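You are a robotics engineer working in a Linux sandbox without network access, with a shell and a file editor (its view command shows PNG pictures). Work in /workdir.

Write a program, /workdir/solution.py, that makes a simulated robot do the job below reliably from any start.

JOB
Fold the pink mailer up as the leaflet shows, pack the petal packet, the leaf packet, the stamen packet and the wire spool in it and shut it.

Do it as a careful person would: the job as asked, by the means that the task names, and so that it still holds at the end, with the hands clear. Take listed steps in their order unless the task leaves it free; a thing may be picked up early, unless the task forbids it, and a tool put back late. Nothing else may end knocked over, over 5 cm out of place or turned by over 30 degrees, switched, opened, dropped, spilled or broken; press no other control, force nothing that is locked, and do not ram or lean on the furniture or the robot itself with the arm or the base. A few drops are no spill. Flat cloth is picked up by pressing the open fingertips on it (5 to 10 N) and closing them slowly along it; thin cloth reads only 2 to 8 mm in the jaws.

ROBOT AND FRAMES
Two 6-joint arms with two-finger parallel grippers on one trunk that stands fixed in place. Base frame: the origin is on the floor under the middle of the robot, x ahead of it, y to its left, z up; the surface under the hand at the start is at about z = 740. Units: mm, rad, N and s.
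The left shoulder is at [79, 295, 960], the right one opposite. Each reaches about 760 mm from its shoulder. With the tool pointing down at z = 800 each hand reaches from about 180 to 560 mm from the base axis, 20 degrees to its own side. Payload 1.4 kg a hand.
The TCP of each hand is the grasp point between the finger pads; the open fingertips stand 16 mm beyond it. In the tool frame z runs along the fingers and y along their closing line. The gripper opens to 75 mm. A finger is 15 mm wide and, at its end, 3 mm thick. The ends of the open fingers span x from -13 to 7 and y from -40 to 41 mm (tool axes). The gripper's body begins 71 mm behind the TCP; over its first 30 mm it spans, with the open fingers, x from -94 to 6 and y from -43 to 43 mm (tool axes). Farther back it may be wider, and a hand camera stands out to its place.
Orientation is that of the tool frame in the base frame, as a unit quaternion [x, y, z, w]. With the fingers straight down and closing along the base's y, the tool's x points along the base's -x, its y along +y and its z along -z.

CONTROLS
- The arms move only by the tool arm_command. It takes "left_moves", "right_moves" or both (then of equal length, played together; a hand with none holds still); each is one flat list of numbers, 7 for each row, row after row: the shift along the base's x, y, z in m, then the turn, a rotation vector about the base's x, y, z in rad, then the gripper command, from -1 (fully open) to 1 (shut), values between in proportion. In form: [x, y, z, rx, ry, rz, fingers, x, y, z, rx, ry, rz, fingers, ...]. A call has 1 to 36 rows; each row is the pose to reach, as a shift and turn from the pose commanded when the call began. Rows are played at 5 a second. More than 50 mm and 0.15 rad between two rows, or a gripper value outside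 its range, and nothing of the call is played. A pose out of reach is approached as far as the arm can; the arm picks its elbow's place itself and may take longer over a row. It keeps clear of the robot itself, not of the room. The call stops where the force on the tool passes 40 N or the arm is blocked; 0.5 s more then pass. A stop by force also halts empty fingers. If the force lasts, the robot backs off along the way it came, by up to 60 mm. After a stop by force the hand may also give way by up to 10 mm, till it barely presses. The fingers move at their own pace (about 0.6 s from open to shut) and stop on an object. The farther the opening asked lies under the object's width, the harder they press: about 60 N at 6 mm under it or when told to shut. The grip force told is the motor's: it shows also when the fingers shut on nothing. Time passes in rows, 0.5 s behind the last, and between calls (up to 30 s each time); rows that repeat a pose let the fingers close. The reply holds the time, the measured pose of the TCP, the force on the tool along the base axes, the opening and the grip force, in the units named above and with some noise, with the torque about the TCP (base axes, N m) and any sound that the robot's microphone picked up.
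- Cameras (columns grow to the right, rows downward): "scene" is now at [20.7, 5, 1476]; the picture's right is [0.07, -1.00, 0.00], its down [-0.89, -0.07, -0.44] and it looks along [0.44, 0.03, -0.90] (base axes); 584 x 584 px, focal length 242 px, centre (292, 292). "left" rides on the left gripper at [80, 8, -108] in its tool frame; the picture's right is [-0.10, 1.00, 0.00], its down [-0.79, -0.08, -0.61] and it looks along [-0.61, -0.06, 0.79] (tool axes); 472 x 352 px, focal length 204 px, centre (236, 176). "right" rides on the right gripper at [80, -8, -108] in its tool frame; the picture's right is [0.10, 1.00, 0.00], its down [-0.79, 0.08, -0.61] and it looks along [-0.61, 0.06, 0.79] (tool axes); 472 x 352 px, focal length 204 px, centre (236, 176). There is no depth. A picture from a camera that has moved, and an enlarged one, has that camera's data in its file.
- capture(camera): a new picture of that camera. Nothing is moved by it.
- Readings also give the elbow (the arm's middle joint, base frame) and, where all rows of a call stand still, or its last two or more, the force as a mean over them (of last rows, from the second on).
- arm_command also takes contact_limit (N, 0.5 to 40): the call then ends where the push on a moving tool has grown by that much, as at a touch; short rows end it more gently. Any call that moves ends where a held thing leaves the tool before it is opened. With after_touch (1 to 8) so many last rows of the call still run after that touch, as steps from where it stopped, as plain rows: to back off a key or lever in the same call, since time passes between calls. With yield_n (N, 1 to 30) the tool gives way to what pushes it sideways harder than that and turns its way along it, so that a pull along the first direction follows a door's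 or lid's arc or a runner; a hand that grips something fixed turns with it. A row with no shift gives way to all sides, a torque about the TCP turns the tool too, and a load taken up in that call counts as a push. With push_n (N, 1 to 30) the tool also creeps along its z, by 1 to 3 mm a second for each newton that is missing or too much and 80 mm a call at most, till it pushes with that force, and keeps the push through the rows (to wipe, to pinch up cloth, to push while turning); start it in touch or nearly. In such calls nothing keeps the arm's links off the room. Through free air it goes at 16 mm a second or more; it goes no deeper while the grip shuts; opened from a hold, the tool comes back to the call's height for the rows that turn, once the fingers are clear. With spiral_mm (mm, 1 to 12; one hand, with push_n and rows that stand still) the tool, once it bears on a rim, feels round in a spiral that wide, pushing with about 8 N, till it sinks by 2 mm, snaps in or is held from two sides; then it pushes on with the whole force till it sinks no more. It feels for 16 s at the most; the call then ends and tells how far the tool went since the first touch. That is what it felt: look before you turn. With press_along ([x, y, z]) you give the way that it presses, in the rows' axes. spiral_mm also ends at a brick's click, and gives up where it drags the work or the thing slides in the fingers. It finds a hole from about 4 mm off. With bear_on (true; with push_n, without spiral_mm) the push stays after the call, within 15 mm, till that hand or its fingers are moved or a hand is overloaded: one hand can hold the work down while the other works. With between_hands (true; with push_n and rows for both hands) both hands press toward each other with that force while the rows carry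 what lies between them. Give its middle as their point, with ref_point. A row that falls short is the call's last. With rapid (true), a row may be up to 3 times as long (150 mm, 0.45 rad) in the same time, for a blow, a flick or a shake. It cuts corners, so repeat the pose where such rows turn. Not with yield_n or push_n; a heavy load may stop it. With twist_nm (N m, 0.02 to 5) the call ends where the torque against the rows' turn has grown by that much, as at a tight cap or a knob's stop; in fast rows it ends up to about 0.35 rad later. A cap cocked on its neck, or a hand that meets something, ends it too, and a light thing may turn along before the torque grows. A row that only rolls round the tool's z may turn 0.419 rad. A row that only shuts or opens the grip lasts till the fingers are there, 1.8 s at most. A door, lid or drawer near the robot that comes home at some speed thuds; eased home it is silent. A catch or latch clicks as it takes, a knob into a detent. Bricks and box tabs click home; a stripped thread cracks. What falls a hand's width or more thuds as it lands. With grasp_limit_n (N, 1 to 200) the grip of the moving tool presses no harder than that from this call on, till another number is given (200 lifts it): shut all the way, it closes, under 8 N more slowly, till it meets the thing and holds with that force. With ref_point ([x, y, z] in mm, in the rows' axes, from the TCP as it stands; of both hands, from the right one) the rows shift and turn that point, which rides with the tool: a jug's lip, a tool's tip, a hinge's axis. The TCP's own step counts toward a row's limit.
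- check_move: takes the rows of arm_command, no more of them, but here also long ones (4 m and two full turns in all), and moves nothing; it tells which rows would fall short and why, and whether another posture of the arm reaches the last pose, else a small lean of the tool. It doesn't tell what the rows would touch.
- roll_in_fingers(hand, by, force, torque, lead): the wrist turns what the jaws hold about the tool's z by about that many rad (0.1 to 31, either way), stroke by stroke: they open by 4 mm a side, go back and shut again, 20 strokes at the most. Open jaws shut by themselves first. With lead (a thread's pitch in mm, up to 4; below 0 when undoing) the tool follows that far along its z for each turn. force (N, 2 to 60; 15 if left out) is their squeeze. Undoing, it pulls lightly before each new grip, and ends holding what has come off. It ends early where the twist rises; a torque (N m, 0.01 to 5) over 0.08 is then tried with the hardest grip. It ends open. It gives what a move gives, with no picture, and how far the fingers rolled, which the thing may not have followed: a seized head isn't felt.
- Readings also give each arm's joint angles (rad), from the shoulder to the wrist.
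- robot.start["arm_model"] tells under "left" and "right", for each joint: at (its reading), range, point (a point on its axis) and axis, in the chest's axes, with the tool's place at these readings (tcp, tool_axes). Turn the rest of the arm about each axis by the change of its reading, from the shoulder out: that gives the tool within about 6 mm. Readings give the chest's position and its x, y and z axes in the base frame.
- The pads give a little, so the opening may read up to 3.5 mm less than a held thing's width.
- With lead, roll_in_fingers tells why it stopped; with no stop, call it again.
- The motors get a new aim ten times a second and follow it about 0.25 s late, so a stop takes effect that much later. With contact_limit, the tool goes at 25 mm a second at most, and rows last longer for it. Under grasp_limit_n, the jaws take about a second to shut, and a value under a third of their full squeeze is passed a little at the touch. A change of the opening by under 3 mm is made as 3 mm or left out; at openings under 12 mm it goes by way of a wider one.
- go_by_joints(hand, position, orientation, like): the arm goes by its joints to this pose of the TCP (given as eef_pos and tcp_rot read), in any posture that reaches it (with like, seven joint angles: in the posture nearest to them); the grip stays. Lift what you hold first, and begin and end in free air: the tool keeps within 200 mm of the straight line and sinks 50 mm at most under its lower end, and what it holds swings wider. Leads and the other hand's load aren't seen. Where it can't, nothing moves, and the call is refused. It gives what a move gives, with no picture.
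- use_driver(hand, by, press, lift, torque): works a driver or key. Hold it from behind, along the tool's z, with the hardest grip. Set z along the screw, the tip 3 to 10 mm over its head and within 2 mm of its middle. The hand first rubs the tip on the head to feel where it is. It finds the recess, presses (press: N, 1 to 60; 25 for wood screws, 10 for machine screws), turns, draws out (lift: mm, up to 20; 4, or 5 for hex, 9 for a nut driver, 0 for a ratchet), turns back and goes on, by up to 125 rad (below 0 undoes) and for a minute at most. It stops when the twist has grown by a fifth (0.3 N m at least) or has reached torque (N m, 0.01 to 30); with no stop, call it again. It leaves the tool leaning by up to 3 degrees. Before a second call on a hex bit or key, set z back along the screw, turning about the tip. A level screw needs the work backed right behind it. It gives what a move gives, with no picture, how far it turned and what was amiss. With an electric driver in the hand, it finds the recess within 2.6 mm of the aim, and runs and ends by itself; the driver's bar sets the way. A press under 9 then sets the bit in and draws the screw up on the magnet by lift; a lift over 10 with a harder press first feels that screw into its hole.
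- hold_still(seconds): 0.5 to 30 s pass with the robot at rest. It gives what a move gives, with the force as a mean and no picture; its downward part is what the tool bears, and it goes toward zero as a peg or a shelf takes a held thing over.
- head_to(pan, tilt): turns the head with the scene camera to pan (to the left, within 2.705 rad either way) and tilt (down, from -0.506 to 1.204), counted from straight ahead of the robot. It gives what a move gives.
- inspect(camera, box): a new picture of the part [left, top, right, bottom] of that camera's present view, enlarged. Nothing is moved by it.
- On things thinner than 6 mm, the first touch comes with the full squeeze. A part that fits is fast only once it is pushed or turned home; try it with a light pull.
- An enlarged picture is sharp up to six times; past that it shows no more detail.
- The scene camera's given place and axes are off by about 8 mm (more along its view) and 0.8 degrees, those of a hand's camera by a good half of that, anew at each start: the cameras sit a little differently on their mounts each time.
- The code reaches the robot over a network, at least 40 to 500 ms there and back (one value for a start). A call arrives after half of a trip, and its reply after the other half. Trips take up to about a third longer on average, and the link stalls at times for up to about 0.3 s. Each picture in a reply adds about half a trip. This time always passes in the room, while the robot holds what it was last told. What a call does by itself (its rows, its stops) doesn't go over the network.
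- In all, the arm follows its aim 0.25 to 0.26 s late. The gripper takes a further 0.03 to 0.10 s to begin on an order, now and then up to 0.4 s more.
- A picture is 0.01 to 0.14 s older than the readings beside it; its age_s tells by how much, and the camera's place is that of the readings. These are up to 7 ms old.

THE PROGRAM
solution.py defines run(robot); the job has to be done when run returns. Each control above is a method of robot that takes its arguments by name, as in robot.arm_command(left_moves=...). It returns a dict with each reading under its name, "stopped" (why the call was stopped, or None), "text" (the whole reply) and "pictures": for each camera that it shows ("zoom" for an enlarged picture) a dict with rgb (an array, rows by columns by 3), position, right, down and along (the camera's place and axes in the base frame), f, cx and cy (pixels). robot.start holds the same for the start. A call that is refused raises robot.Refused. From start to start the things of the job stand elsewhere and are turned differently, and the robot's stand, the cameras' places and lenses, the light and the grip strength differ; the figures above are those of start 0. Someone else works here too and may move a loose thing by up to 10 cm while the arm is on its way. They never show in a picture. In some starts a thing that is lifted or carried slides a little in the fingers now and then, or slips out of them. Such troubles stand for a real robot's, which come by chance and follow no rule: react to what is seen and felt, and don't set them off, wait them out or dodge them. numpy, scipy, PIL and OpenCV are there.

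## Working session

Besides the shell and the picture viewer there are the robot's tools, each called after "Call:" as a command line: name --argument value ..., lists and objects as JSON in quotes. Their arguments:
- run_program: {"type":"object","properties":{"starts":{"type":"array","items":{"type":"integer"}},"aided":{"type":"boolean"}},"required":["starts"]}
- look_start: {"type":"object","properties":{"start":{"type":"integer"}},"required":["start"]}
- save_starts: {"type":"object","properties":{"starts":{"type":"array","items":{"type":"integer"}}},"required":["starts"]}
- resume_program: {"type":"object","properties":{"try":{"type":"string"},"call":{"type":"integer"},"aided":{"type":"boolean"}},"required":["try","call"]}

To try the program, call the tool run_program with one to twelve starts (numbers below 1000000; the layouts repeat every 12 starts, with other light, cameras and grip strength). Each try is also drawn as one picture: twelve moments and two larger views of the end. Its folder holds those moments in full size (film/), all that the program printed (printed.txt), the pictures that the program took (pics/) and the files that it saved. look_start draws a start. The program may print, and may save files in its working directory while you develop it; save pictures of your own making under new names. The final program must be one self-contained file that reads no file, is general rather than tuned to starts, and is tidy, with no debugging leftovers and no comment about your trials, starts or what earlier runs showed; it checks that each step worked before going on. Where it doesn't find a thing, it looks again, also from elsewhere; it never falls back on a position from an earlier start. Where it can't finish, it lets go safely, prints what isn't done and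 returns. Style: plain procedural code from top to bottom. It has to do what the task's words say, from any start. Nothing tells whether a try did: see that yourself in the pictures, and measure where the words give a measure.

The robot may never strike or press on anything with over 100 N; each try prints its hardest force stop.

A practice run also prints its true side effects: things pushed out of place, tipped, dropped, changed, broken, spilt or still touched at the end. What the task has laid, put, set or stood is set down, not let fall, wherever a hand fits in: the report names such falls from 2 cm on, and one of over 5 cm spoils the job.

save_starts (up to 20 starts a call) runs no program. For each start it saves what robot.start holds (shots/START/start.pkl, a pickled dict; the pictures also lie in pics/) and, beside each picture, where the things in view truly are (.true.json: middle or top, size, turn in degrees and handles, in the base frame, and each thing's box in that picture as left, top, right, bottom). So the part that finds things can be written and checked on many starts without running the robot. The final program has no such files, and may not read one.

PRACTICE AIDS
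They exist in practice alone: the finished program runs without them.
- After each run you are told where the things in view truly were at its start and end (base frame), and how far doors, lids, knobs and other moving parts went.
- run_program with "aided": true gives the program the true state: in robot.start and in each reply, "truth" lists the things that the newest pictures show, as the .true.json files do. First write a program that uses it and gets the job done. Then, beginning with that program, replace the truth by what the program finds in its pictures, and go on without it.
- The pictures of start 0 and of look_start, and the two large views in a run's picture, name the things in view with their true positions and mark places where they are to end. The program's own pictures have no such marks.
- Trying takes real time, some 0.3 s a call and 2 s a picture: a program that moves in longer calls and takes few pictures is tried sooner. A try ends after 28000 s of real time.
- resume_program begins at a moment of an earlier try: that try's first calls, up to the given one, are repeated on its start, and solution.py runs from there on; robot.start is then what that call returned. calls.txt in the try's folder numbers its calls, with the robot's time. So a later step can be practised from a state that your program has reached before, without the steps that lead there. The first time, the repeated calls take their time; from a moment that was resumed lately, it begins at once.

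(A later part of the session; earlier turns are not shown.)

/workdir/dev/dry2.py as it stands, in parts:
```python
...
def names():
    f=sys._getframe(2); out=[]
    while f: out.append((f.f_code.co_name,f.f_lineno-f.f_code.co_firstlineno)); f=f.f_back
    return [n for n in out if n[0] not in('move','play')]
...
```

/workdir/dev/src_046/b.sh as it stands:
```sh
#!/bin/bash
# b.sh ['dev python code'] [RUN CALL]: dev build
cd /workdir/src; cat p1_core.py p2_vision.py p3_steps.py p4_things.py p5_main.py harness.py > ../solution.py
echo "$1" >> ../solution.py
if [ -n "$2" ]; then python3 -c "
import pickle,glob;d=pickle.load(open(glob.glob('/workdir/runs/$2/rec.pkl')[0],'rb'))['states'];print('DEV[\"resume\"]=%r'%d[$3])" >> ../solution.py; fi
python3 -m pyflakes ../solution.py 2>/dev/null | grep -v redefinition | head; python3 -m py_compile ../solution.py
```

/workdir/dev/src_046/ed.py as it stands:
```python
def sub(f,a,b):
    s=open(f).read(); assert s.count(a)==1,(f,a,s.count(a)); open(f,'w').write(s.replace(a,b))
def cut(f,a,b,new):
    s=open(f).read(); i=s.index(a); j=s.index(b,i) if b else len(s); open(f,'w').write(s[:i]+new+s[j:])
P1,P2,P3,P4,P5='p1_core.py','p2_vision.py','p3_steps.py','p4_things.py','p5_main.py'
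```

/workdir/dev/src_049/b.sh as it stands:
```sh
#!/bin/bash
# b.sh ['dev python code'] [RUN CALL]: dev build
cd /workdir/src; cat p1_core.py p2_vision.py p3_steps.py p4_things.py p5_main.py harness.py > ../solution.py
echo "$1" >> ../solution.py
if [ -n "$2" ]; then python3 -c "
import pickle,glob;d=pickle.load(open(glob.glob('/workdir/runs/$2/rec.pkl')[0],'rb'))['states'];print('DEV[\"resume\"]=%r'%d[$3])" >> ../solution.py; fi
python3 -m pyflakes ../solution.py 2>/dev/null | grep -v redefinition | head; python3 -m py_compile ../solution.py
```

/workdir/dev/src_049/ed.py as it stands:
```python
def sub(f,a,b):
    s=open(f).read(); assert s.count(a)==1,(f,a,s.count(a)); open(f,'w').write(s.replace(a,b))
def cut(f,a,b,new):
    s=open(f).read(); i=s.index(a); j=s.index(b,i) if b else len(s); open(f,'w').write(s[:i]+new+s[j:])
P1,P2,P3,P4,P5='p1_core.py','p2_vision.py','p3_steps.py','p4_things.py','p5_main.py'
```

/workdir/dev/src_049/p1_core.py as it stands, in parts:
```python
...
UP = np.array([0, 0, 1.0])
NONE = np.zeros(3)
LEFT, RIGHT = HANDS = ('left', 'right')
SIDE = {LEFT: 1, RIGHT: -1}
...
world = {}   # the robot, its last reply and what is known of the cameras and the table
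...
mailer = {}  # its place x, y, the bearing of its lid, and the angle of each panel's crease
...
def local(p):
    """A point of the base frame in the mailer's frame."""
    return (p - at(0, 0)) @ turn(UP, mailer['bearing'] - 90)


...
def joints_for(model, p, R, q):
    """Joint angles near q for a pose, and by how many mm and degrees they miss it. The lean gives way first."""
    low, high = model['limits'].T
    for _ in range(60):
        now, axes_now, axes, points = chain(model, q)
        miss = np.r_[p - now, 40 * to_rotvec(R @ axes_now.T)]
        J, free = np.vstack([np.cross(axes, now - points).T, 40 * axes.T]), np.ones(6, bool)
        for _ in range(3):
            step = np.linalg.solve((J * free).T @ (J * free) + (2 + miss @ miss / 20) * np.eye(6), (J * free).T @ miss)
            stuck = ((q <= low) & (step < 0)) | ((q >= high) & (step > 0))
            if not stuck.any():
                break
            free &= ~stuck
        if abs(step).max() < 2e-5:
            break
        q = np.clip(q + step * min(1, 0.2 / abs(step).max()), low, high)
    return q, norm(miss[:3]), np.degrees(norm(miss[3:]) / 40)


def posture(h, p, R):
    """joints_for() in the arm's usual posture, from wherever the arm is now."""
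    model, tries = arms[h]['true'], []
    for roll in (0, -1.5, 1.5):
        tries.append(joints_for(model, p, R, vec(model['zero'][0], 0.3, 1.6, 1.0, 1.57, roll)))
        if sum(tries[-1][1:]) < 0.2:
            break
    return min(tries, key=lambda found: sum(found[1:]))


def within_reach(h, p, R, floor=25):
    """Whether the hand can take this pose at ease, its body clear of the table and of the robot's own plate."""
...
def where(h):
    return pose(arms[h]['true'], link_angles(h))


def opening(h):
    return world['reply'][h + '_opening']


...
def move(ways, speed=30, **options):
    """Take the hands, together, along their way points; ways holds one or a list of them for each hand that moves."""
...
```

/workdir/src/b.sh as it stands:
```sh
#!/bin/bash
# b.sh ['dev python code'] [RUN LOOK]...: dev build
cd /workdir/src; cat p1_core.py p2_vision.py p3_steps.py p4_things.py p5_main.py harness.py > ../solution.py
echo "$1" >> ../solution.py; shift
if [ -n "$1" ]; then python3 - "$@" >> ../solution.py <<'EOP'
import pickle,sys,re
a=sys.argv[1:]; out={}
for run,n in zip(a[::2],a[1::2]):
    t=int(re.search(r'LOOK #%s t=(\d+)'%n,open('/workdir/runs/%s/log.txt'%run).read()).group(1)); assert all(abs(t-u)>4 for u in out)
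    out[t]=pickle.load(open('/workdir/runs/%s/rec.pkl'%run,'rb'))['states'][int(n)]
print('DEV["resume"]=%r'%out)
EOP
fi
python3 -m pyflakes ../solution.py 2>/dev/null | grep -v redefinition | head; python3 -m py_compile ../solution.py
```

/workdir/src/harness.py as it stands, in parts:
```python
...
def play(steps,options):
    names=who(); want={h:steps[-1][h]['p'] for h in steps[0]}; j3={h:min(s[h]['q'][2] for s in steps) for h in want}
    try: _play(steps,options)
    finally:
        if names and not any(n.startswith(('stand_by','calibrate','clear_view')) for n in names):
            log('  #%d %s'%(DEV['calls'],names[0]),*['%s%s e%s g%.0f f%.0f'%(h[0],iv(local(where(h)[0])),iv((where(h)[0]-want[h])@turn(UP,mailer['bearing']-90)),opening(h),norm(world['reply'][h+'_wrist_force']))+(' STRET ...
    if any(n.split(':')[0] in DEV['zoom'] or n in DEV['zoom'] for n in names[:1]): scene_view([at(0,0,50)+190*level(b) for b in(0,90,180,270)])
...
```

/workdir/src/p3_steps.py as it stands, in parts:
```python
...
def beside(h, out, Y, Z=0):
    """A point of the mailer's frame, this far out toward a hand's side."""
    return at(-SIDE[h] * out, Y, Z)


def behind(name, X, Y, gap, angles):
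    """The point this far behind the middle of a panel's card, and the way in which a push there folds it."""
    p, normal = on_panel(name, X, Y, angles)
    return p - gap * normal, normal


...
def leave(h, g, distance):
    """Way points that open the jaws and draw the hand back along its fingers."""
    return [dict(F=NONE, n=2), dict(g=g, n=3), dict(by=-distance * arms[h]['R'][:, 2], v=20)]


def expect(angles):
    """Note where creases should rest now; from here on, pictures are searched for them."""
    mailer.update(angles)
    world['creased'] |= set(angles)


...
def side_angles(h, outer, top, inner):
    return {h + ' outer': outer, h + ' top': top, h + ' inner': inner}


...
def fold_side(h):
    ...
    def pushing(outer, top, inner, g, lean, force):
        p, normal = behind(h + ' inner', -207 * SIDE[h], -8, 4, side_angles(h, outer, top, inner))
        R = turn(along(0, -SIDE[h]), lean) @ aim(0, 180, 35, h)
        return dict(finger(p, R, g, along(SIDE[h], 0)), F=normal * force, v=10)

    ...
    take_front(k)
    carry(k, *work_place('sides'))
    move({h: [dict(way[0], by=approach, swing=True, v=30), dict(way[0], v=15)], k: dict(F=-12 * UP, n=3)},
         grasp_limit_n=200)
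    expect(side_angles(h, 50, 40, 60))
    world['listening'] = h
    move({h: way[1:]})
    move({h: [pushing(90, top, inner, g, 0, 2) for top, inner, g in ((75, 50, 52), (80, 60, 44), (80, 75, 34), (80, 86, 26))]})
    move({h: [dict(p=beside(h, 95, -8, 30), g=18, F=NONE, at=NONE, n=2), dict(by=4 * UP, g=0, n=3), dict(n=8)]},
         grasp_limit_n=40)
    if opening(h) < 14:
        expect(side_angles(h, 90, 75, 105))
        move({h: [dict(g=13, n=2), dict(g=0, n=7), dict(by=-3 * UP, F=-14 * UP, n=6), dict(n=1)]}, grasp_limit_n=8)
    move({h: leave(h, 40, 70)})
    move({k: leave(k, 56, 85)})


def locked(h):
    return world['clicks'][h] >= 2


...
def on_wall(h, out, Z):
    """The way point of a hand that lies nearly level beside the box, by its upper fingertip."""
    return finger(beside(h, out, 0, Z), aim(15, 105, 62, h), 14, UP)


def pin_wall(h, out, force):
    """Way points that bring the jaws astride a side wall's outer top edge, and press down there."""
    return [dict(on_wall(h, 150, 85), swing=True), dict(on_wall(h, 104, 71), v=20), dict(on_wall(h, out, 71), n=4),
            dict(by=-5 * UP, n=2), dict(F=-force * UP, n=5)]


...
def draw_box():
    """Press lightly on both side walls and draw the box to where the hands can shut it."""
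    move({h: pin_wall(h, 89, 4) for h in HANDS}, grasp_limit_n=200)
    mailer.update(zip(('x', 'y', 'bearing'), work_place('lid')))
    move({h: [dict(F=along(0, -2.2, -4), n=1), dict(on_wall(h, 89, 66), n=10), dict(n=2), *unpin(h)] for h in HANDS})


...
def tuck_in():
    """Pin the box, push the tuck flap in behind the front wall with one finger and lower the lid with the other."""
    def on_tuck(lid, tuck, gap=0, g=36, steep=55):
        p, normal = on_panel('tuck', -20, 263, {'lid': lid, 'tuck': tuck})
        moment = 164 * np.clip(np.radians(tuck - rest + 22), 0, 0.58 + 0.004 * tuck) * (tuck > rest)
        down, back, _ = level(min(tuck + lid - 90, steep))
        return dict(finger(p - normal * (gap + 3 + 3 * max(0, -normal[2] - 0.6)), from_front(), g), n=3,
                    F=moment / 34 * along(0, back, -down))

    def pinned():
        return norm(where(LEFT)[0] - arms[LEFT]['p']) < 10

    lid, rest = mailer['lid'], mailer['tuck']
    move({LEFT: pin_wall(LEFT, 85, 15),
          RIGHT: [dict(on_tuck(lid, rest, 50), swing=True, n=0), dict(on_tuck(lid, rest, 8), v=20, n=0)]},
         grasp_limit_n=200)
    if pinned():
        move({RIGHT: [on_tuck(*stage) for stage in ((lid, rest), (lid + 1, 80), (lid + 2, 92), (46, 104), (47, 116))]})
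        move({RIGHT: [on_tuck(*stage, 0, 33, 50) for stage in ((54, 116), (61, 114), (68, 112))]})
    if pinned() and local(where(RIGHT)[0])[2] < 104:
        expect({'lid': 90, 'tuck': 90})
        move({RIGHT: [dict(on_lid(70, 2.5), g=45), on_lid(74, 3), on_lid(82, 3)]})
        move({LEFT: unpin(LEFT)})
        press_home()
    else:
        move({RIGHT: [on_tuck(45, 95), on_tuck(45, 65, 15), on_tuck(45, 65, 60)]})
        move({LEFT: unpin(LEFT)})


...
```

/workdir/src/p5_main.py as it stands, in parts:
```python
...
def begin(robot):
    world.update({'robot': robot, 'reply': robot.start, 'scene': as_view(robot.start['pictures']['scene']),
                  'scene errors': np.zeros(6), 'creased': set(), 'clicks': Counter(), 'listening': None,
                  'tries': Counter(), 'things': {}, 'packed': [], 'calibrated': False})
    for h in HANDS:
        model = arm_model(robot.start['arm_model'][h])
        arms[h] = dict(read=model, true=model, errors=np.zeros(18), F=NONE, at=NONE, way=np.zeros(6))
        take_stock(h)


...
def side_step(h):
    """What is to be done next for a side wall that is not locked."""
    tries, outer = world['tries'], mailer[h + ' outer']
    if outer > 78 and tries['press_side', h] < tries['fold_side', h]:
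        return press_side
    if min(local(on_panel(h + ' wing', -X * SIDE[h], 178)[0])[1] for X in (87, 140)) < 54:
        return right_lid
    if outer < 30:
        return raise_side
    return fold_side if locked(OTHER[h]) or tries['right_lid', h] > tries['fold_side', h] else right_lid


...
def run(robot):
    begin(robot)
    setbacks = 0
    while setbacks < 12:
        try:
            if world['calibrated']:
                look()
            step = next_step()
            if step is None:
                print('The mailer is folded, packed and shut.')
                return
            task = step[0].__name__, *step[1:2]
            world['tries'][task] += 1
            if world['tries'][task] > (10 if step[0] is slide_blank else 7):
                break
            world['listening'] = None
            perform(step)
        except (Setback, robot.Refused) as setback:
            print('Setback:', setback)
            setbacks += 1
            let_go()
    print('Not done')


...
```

```bash
cd /workdir/src; python3 - <<'EOF'
from ed import *
sub(P3,"move({h: pin_wall(h, 89, 4) for h in HANDS}","move({h: pin_wall(h, 92, 4) for h in HANDS}")
sub(P3,"dict(on_wall(h, 89, 66), n=10)","dict(on_wall(h, 92, 66), n=10)")
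sub(P3,"pin_wall(LEFT, 85, 15)","pin_wall(LEFT, 86, 15)")
sub(P3,'''    lid, rest = mailer['lid'], mailer['tuck']
    move({LEFT: pin_wall''','''    lid, rest, peak = mailer['lid'], mailer['tuck'], min(110 + 6 * world['tries']['tuck_in',], 128)
    move({LEFT: pin_wall''')
sub(P3,"(46, 104), (47, 116))]})","(46, 104), (47, peak))]})")
sub(P3,"((54, 116), (61, 114), (68, 112))]})","((54, peak), (61, peak - 2), (68, peak - 4))]})")
EOF
cd ..; cat dev/w.py; python3 dev/w.py 049 28,29,33 | cut -c1-210
```

```text
import re,sys,glob
# w.py RUN: one line per fold_side / press_side
for f in sorted(glob.glob('/workdir/runs/%s_start*/log.txt'%sys.argv[1])):
    st={}; cur=None; out=[]
    for l in open(f):
        if l.startswith('STEP'):
            if cur: print(cur+' => O%d S%d I%d'%tuple(st.get(s+k,0) for k in 'OSI'))
            w=l.split(); cur=None
            if w[1] in('fold_side','press_side'):
                s=w[2][0].upper(); cur='%s %s%s'%(f.split('start')[1][:-8],w[1][0],s)
                if w[1][0]=='f': cur+=' K%d F%d e%d/%d'%tuple(st.get(k,0) for k in('K','F',s+'fe',s+'be'))
        elif l.startswith('  #'):
            for k,v in re.findall(r'(\w+)=(-?\d+)',l.split('|')[1]): st[k]=int(v)
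            m=re.search(r'(fold_side|press_side):(\d+) [lr]\((\S+)\) e\((\S+)\) g(\d+) f(\d+)',l)
            if cur and m and (m[1][0]=='f' and m[2] in sys.argv[2].split(',') or m[1][0]=='p' and m[2]=='5'):
                p=[abs(int(x)) for x in m[3].split(',')]
                cur+=' |%d,%d g%s f%s S%d I%d'%(p[0],p[2],m[5],m[6],st.get(s+'S',0),st.get(s+'I',0))
        elif 'click' in l and cur: cur+=' C'*l.count('click')
    if cur: print(cur)
12 fR K86 F82 e90/87 |88,30 g26 f5 S96 I66 |93,32 g9 f6 S73 I107 |90,35 g9 f22 S75 I107 => O89 S75 I104
12 pR C C |90,68 g16 f14 S81 I99 => O89 S81 I99
12 fL K88 F88 e86/90 |90,32 g26 f5 S99 I60 |95,34 g9 f5 S69 I111 C C |91,33 g10 f16 S80 I100 => O90 S80 I100
13 fR K87 F82 e90/87 |89,31 g26 f5 S97 I65 |93,32 g9 f7 S73 I107 |90,37 g9 f23 S75 I105 => O89 S75 I105
13 pR C C |90,69 g16 f14 S80 I99 => O89 S80 I99
13 fL K88 F88 e88/87 |91,34 g26 f6 S99 I60 |91,35 g15 f5 S78 I90 => O51 S51 I47
13 fL K88 F88 e88/87 |93,28 g26 f4 S83 I84 |95,29 g9 f7 S70 I110 |91,35 g9 f21 S75 I105 => O90 S75 I105
13 pL C C |90,67 g16 f13 S81 I99 => O90 S81 I99
14 fR K86 F81 e84/91 |88,30 g26 f5 S94 I68 |93,31 g9 f7 S69 I111 C C |91,29 g10 f14 S80 I100 => O90 S80 I100
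14 fL K88 F88 e90/84 |89,30 g26 f4 S98 I60 |95,33 g9 f5 S69 I111 C C |89,21 g10 f9 S82 I98 => O90 S82 I98
15 fR K87 F81 e87/87 |87,31 g26 f5 S96 I65 |92,34 g9 f5 S70 I110 |88,36 g9 f22 S70 I110 => O51 S52 I64
15 fR K87 F81 e87/87 |93,28 g26 f5 S75 I97 |92,28 g9 f6 S69 I111 C C |87,30 g10 f15 S80 I100 => O90 S80 I100
15 fL K88 F88 e89/87 |88,35 g26 f5 S98 I57 |93,35 g9 f6 S69 I111 |86,32 g11 f13 S69 I107 => O89 S69 I107
15 pL |90,66 g16 f14 S69 I107 => O89 S69 I107
15 fL K88 F88 e89/89 |95,26 g26 f5 S74 I97 |94,27 g9 f6 S69 I111 C C |88,29 g10 f14 S80 I100 => O89 S80 I100
16 fR K86 F81 e86/85 |90,33 g26 f5 S94 I68 |93,33 g9 f6 S70 I111 |91,38 g9 f20 S72 I108 => O89 S72 I106
16 pR C C |91,67 g16 f14 S81 I98 => O89 S81 I98
16 fL K88 F88 e87/88 |89,35 g26 f5 S98 I57 |91,35 g16 f5 S82 I84 => O51 S51 I45
16 fL K88 F88 e87/88 |93,32 g26 f4 S86 I79 |96,32 g9 f5 S72 I108 |91,35 g9 f23 S78 I102 => O90 S78 I102
16 pL C C |93,65 g16 f12 S80 I99 => O90 S80 I99
17 fR K87 F82 e92/86 |91,30 g26 f5 S98 I64 |94,33 g9 f6 S69 I111 |87,32 g11 f15 S69 I106 => O89 S69 I106
17 pR |90,67 g16 f15 S69 I106 => O89 S69 I106
17 fR K88 F82 e89/86 |95,27 g26 f3 S75 I96 |95,27 g9 f5 S70 I110 |90,35 g9 f23 S70 I110 => O52 S50 I64
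17 fR K87 F82 e89/86 |95,25 g26 f5 S75 I97 |95,26 g9 f5 S71 I109 |89,34 g9 f20 S71 I109 => O52 S50 I65
17 fR K88 F82 e89/86 |95,27 g26 f4 S74 I97 |95,27 g9 f6 S68 I112 |89,31 g9 f20 S73 I107 => O90 S73 I107
17 pR C C |90,66 g16 f15 S80 I99 => O90 S80 I99
17 fL K87 F88 e86/89 |90,35 g26 f4 S99 I61 |94,35 g9 f5 S69 I111 C C |92,36 g10 f17 S81 I100 => O88 S81 I100
18 fR K87 F81 e89/86 |89,30 g26 f4 S92 I69 |93,31 g9 f6 S70 I111 |91,31 g11 f16 S70 I107 => O89 S70 I107
18 pR |90,68 g16 f14 S70 I107 => O89 S70 I107
18 fR K87 F81 e89/86 |93,29 g26 f4 S75 I96 |92,28 g9 f7 S69 I111 |90,23 g10 f11 S69 I109 => O52 S49 I65
18 fR K85 F81 e89/86 |93,28 g26 f4 S74 I97 |93,26 g9 f7 S73 I108 |90,32 g9 f18 S73 I108 => O90 S73 I108
18 pR C C |89,68 g16 f14 S80 I99 => O90 S80 I99
18 fL K87 F89 e85/88 |89,35 g26 f5 S99 I56 |91,35 g16 f5 S83 I83 => O51 S52 I44
18 fL K87 F89 e86/88 |92,31 g26 f4 S88 I76 |95,32 g9 f7 S69 I111 |90,29 g12 f14 S69 I105 => O52 S52 I61
18 fL K87 F89 e86/88 |95,29 g26 f4 S77 I92 |95,28 g9 f6 S69 I111 |91,25 g10 f12 S69 I109 => O90 S69 I109
18 pL |92,66 g16 f15 S69 I109 => O90 S69 I109
18 pL |92,66 g16 f16 S69 I109 => O90 S69 I109
18 pL |92,66 g16 f16 S69 I109 => O90 S69 I109
18 fL K87 F89 e90/88 |97,27 g26 f4 S69 I109 |94,26 g9 f2 S76 I104 C C |90,33 g10 f17 S80 I100 => O90 S80 I100
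19 fR K84 F81 e87/87 |89,31 g26 f5 S87 I74 |94,31 g9 f7 S72 I108 |87,35 g9 f19 S72 I108 => O51 S48 I64
19 fR K86 F81 e87/87 |94,27 g26 f4 S74 I98 |94,26 g9 f5 S72 I108 |88,34 g9 f21 S72 I108 => O90 S72 I106
19 pR C C |90,67 g16 f15 S80 I99 => O90 S80 I99
19 fL K88 F88 e89/87 |88,35 g26 f6 S98 I60 |90,35 g12 f3 S70 I103 |85,34 g14 f14 S74 I98 => O51 S52 I56
19 fL K88 F88 e89/87 |94,27 g27 f4 S78 I92 |95,28 g9 f6 S75 I105 |90,34 g9 f22 S78 I102 => O90 S78 I102
19 pL C C |91,66 g16 f13 S80 I99 => O90 S80 I99
20 fR K87 F82 e90/88 |89,32 g26 f5 S95 I67 |93,32 g9 f7 S70 I110 |90,28 g12 f13 S70 I106 => O89 S70 I106
20 pR |92,70 g16 f17 S70 I106 => O89 S70 I106
20 fR K86 F82 e90/87 |93,27 g27 f5 S76 I95 |93,26 g9 f5 S69 I111 |91,32 g9 f20 S72 I108 => O90 S72 I106
20 pR C C |91,69 g16 f16 S80 I99 => O90 S80 I99
20 fL K88 F88 e90/89 |87,36 g26 f5 S98 I57 |90,35 g12 f4 S71 I101 |87,36 g14 f15 S76 I95 => O51 S52 I54
20 fL K88 F88 e90/90 |93,28 g26 f4 S79 I90 |93,28 g9 f6 S69 I111 |88,27 g11 f12 S69 I108 => O90 S69 I108
20 pL |90,67 g16 f15 S69 I108 => O90 S69 I108
20 pL |90,68 g16 f15 S69 I108 => O90 S69 I108
20 fL K88 F88 e90/90 |98,25 g26 f3 S69 I108 |94,24 g9 f5 S77 I104 |90,37 g9 f21 S78 I102 => O90 S78 I102
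20 pL C C |90,66 g16 f14 S80 I99 => O90 S80 I99
21 fR K87 F82 e90/87 |89,32 g26 f5 S97 I64 |93,34 g9 f6 S72 I109 |91,38 g9 f21 S72 I109 => O89 S74 I106
21 pR C C |90,68 g16 f14 S80 I99 => O89 S80 I99
21 fL K88 F89 e86/88 |90,31 g26 f4 S98 I62 |94,32 g8 f6 S69 I111 C C |93,30 g10 f14 S82 I98 => O88 S82 I98
22 fR K86 F81 e91/90 |90,30 g27 f6 S98 I63 |95,30 g8 f7 S69 I111 |92,26 g11 f11 S69 I109 => O90 S69 I109
22 pR |92,71 g16 f16 S69 I109 => O90 S69 I109
22 fR K86 F81 e89/90 |94,27 g26 f4 S75 I96 |94,26 g8 f4 S72 I109 |91,31 g9 f18 S72 I109 => O90 S74 I106
22 pR C C |91,70 g16 f16 S80 I99 => O90 S80 I99
22 fL K88 F90 e87/88 |87,35 g26 f5 S98 I55 |91,34 g15 f3 S81 I86 => O51 S51 I46
22 fL K88 F90 e87/89 |92,30 g26 f4 S85 I82 |94,30 g8 f8 S70 I110 |91,36 g9 f23 S78 I103 => O90 S78 I103
22 pL C C |90,65 g16 f13 S80 I99 => O90 S80 I99
23 fR K85 F82 e89/87 |88,32 g27 f6 S93 I69 |92,33 g9 f6 S70 I110 C C |87,34 g10 f17 S81 I100 => O90 S81 I100
23 fL K88 F90 e89/87 |89,33 g26 f5 S98 I61 |94,34 g9 f6 S69 I111 C C |89,33 g10 f15 S81 I99 => O89 S81 I99
```

```bash
cd /workdir/src; python3 - <<'EOF'
from ed import *
sub(P3,"behind(h + ' inner', -207 * SIDE[h]","behind(h + ' inner', -213 * SIDE[h]")
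cut(P3,"    move({h: [dict(p=beside(h, 95, -8, 30), g=18","def locked(h):",'''    for _ in range(3):
        if not locked(h):
            pinch_side(h)
    move({h: leave(h, 40, 70)})
    move({k: leave(k, 56, 85)})


def pinch_side(h):
    """Squeeze the two walls together while lifting the tabs over the floor. Then slide a light grip down them,
    which draws the tabs into their slots."""
    move({h: [dict(p=beside(h, 95, -8, 23), g=18, F=NONE, at=NONE, n=3), dict(by=4 * UP, g=0, n=3), dict(n=8)]},
         grasp_limit_n=40)
    if opening(h) > 11:
        return
    expect(side_angles(h, 90, 75, 105))
    move({h: [dict(g=13, n=2), dict(g=0, n=8)]}, grasp_limit_n=9)
    for force in (15, 20, 24):
        if not locked(h) and opening(h) < 11 and local(where(h)[0])[2] > 20:
            move({h: [dict(F=-force * UP, n=4), dict(n=1)]})
    move({h: dict(F=NONE, n=3)})


''')
sub(P5,"if outer > 78 and tries['press_side', h] < tries['fold_side', h]:","if outer > 78 and world['task'] == ('fold_side', h):")
sub(P5,"""            task = step[0].__name__, *step[1:2]
""","""            task = world['task'] = step[0].__name__, *step[1:2]
""")
sub(P5,"'packed': [], 'calibrated': False})","'packed': [], 'calibrated': False, 'task': None})")
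sub('harness.py',"g%.0f f%.0f'%(h[0]","g%.1f f%.0f'%(h[0]")
sub('harness.py',"+(' STRETCH%.1f'","+(' ff%.0f'%world['reply'][h+'_finger_force'] if 'pinch' in names[0] else '')+(' STRETCH%.1f'")
EOF
cd ..; grep -B1 "STEP fold_side" runs/049_start18/log.txt | grep LOOK | cut -c1-20 | head -5; grep -B1 "STEP fold_side" runs/049_start17/log.txt | grep LOOK | cut -c1-20 | head -2; python3 dev/dry2.py 3 fold_side | grep side | cut -c1-600
```

```text
LOOK #265 t=675 F=82
LOOK #301 t=788 F=82
LOOK #328 t=879 F=80
LOOK #359 t=979 F=90
LOOK #371 t=1018 F=9
LOOK #284 t=633 F=82
LOOK #320 t=740 F=84
raise_side right t=531 n=156 
fold_side right t=606 n=185 {'pinch_side:11 r plate': 16}
press_side right t=620 n=190 
raise_side left t=657 n=202 
fold_side left t=733 n=231 {'pinch_side:11 l plate': 15}
press_side left t=747 n=236 Traceback (most recent call last):
  File "/workdir/dev/dry2.py", line 74, in <module>
    if __name__=='__main__': run(rb)
                             ~~~^^^^
  File "p5_main", line 134, in run
  File "p5_main", line 38, in look
    if h not in st: continue
    
  File "p2_vision", line 360, in side_view
  File "p2_vision", line 122, in mark_card
TypeError: 'int' object is not subscriptable
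```

```bash
cd /workdir; ls; wc -l src/*.py
```

```text
__pycache__
dev
pics
runs
shots
show_true.py
solution.py
src
start0
v.png
    5 src/ed.py
  105 src/harness.py
  364 src/p1_core.py
  412 src/p2_vision.py
  541 src/p3_steps.py
  122 src/p4_things.py
  153 src/p5_main.py
   20 src/t_open.py
 1722 total
resume: state of LOOK #n -> resume_program call n-1
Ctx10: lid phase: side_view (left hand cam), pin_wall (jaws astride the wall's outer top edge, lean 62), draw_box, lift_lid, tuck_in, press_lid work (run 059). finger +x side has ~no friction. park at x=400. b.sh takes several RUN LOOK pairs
```

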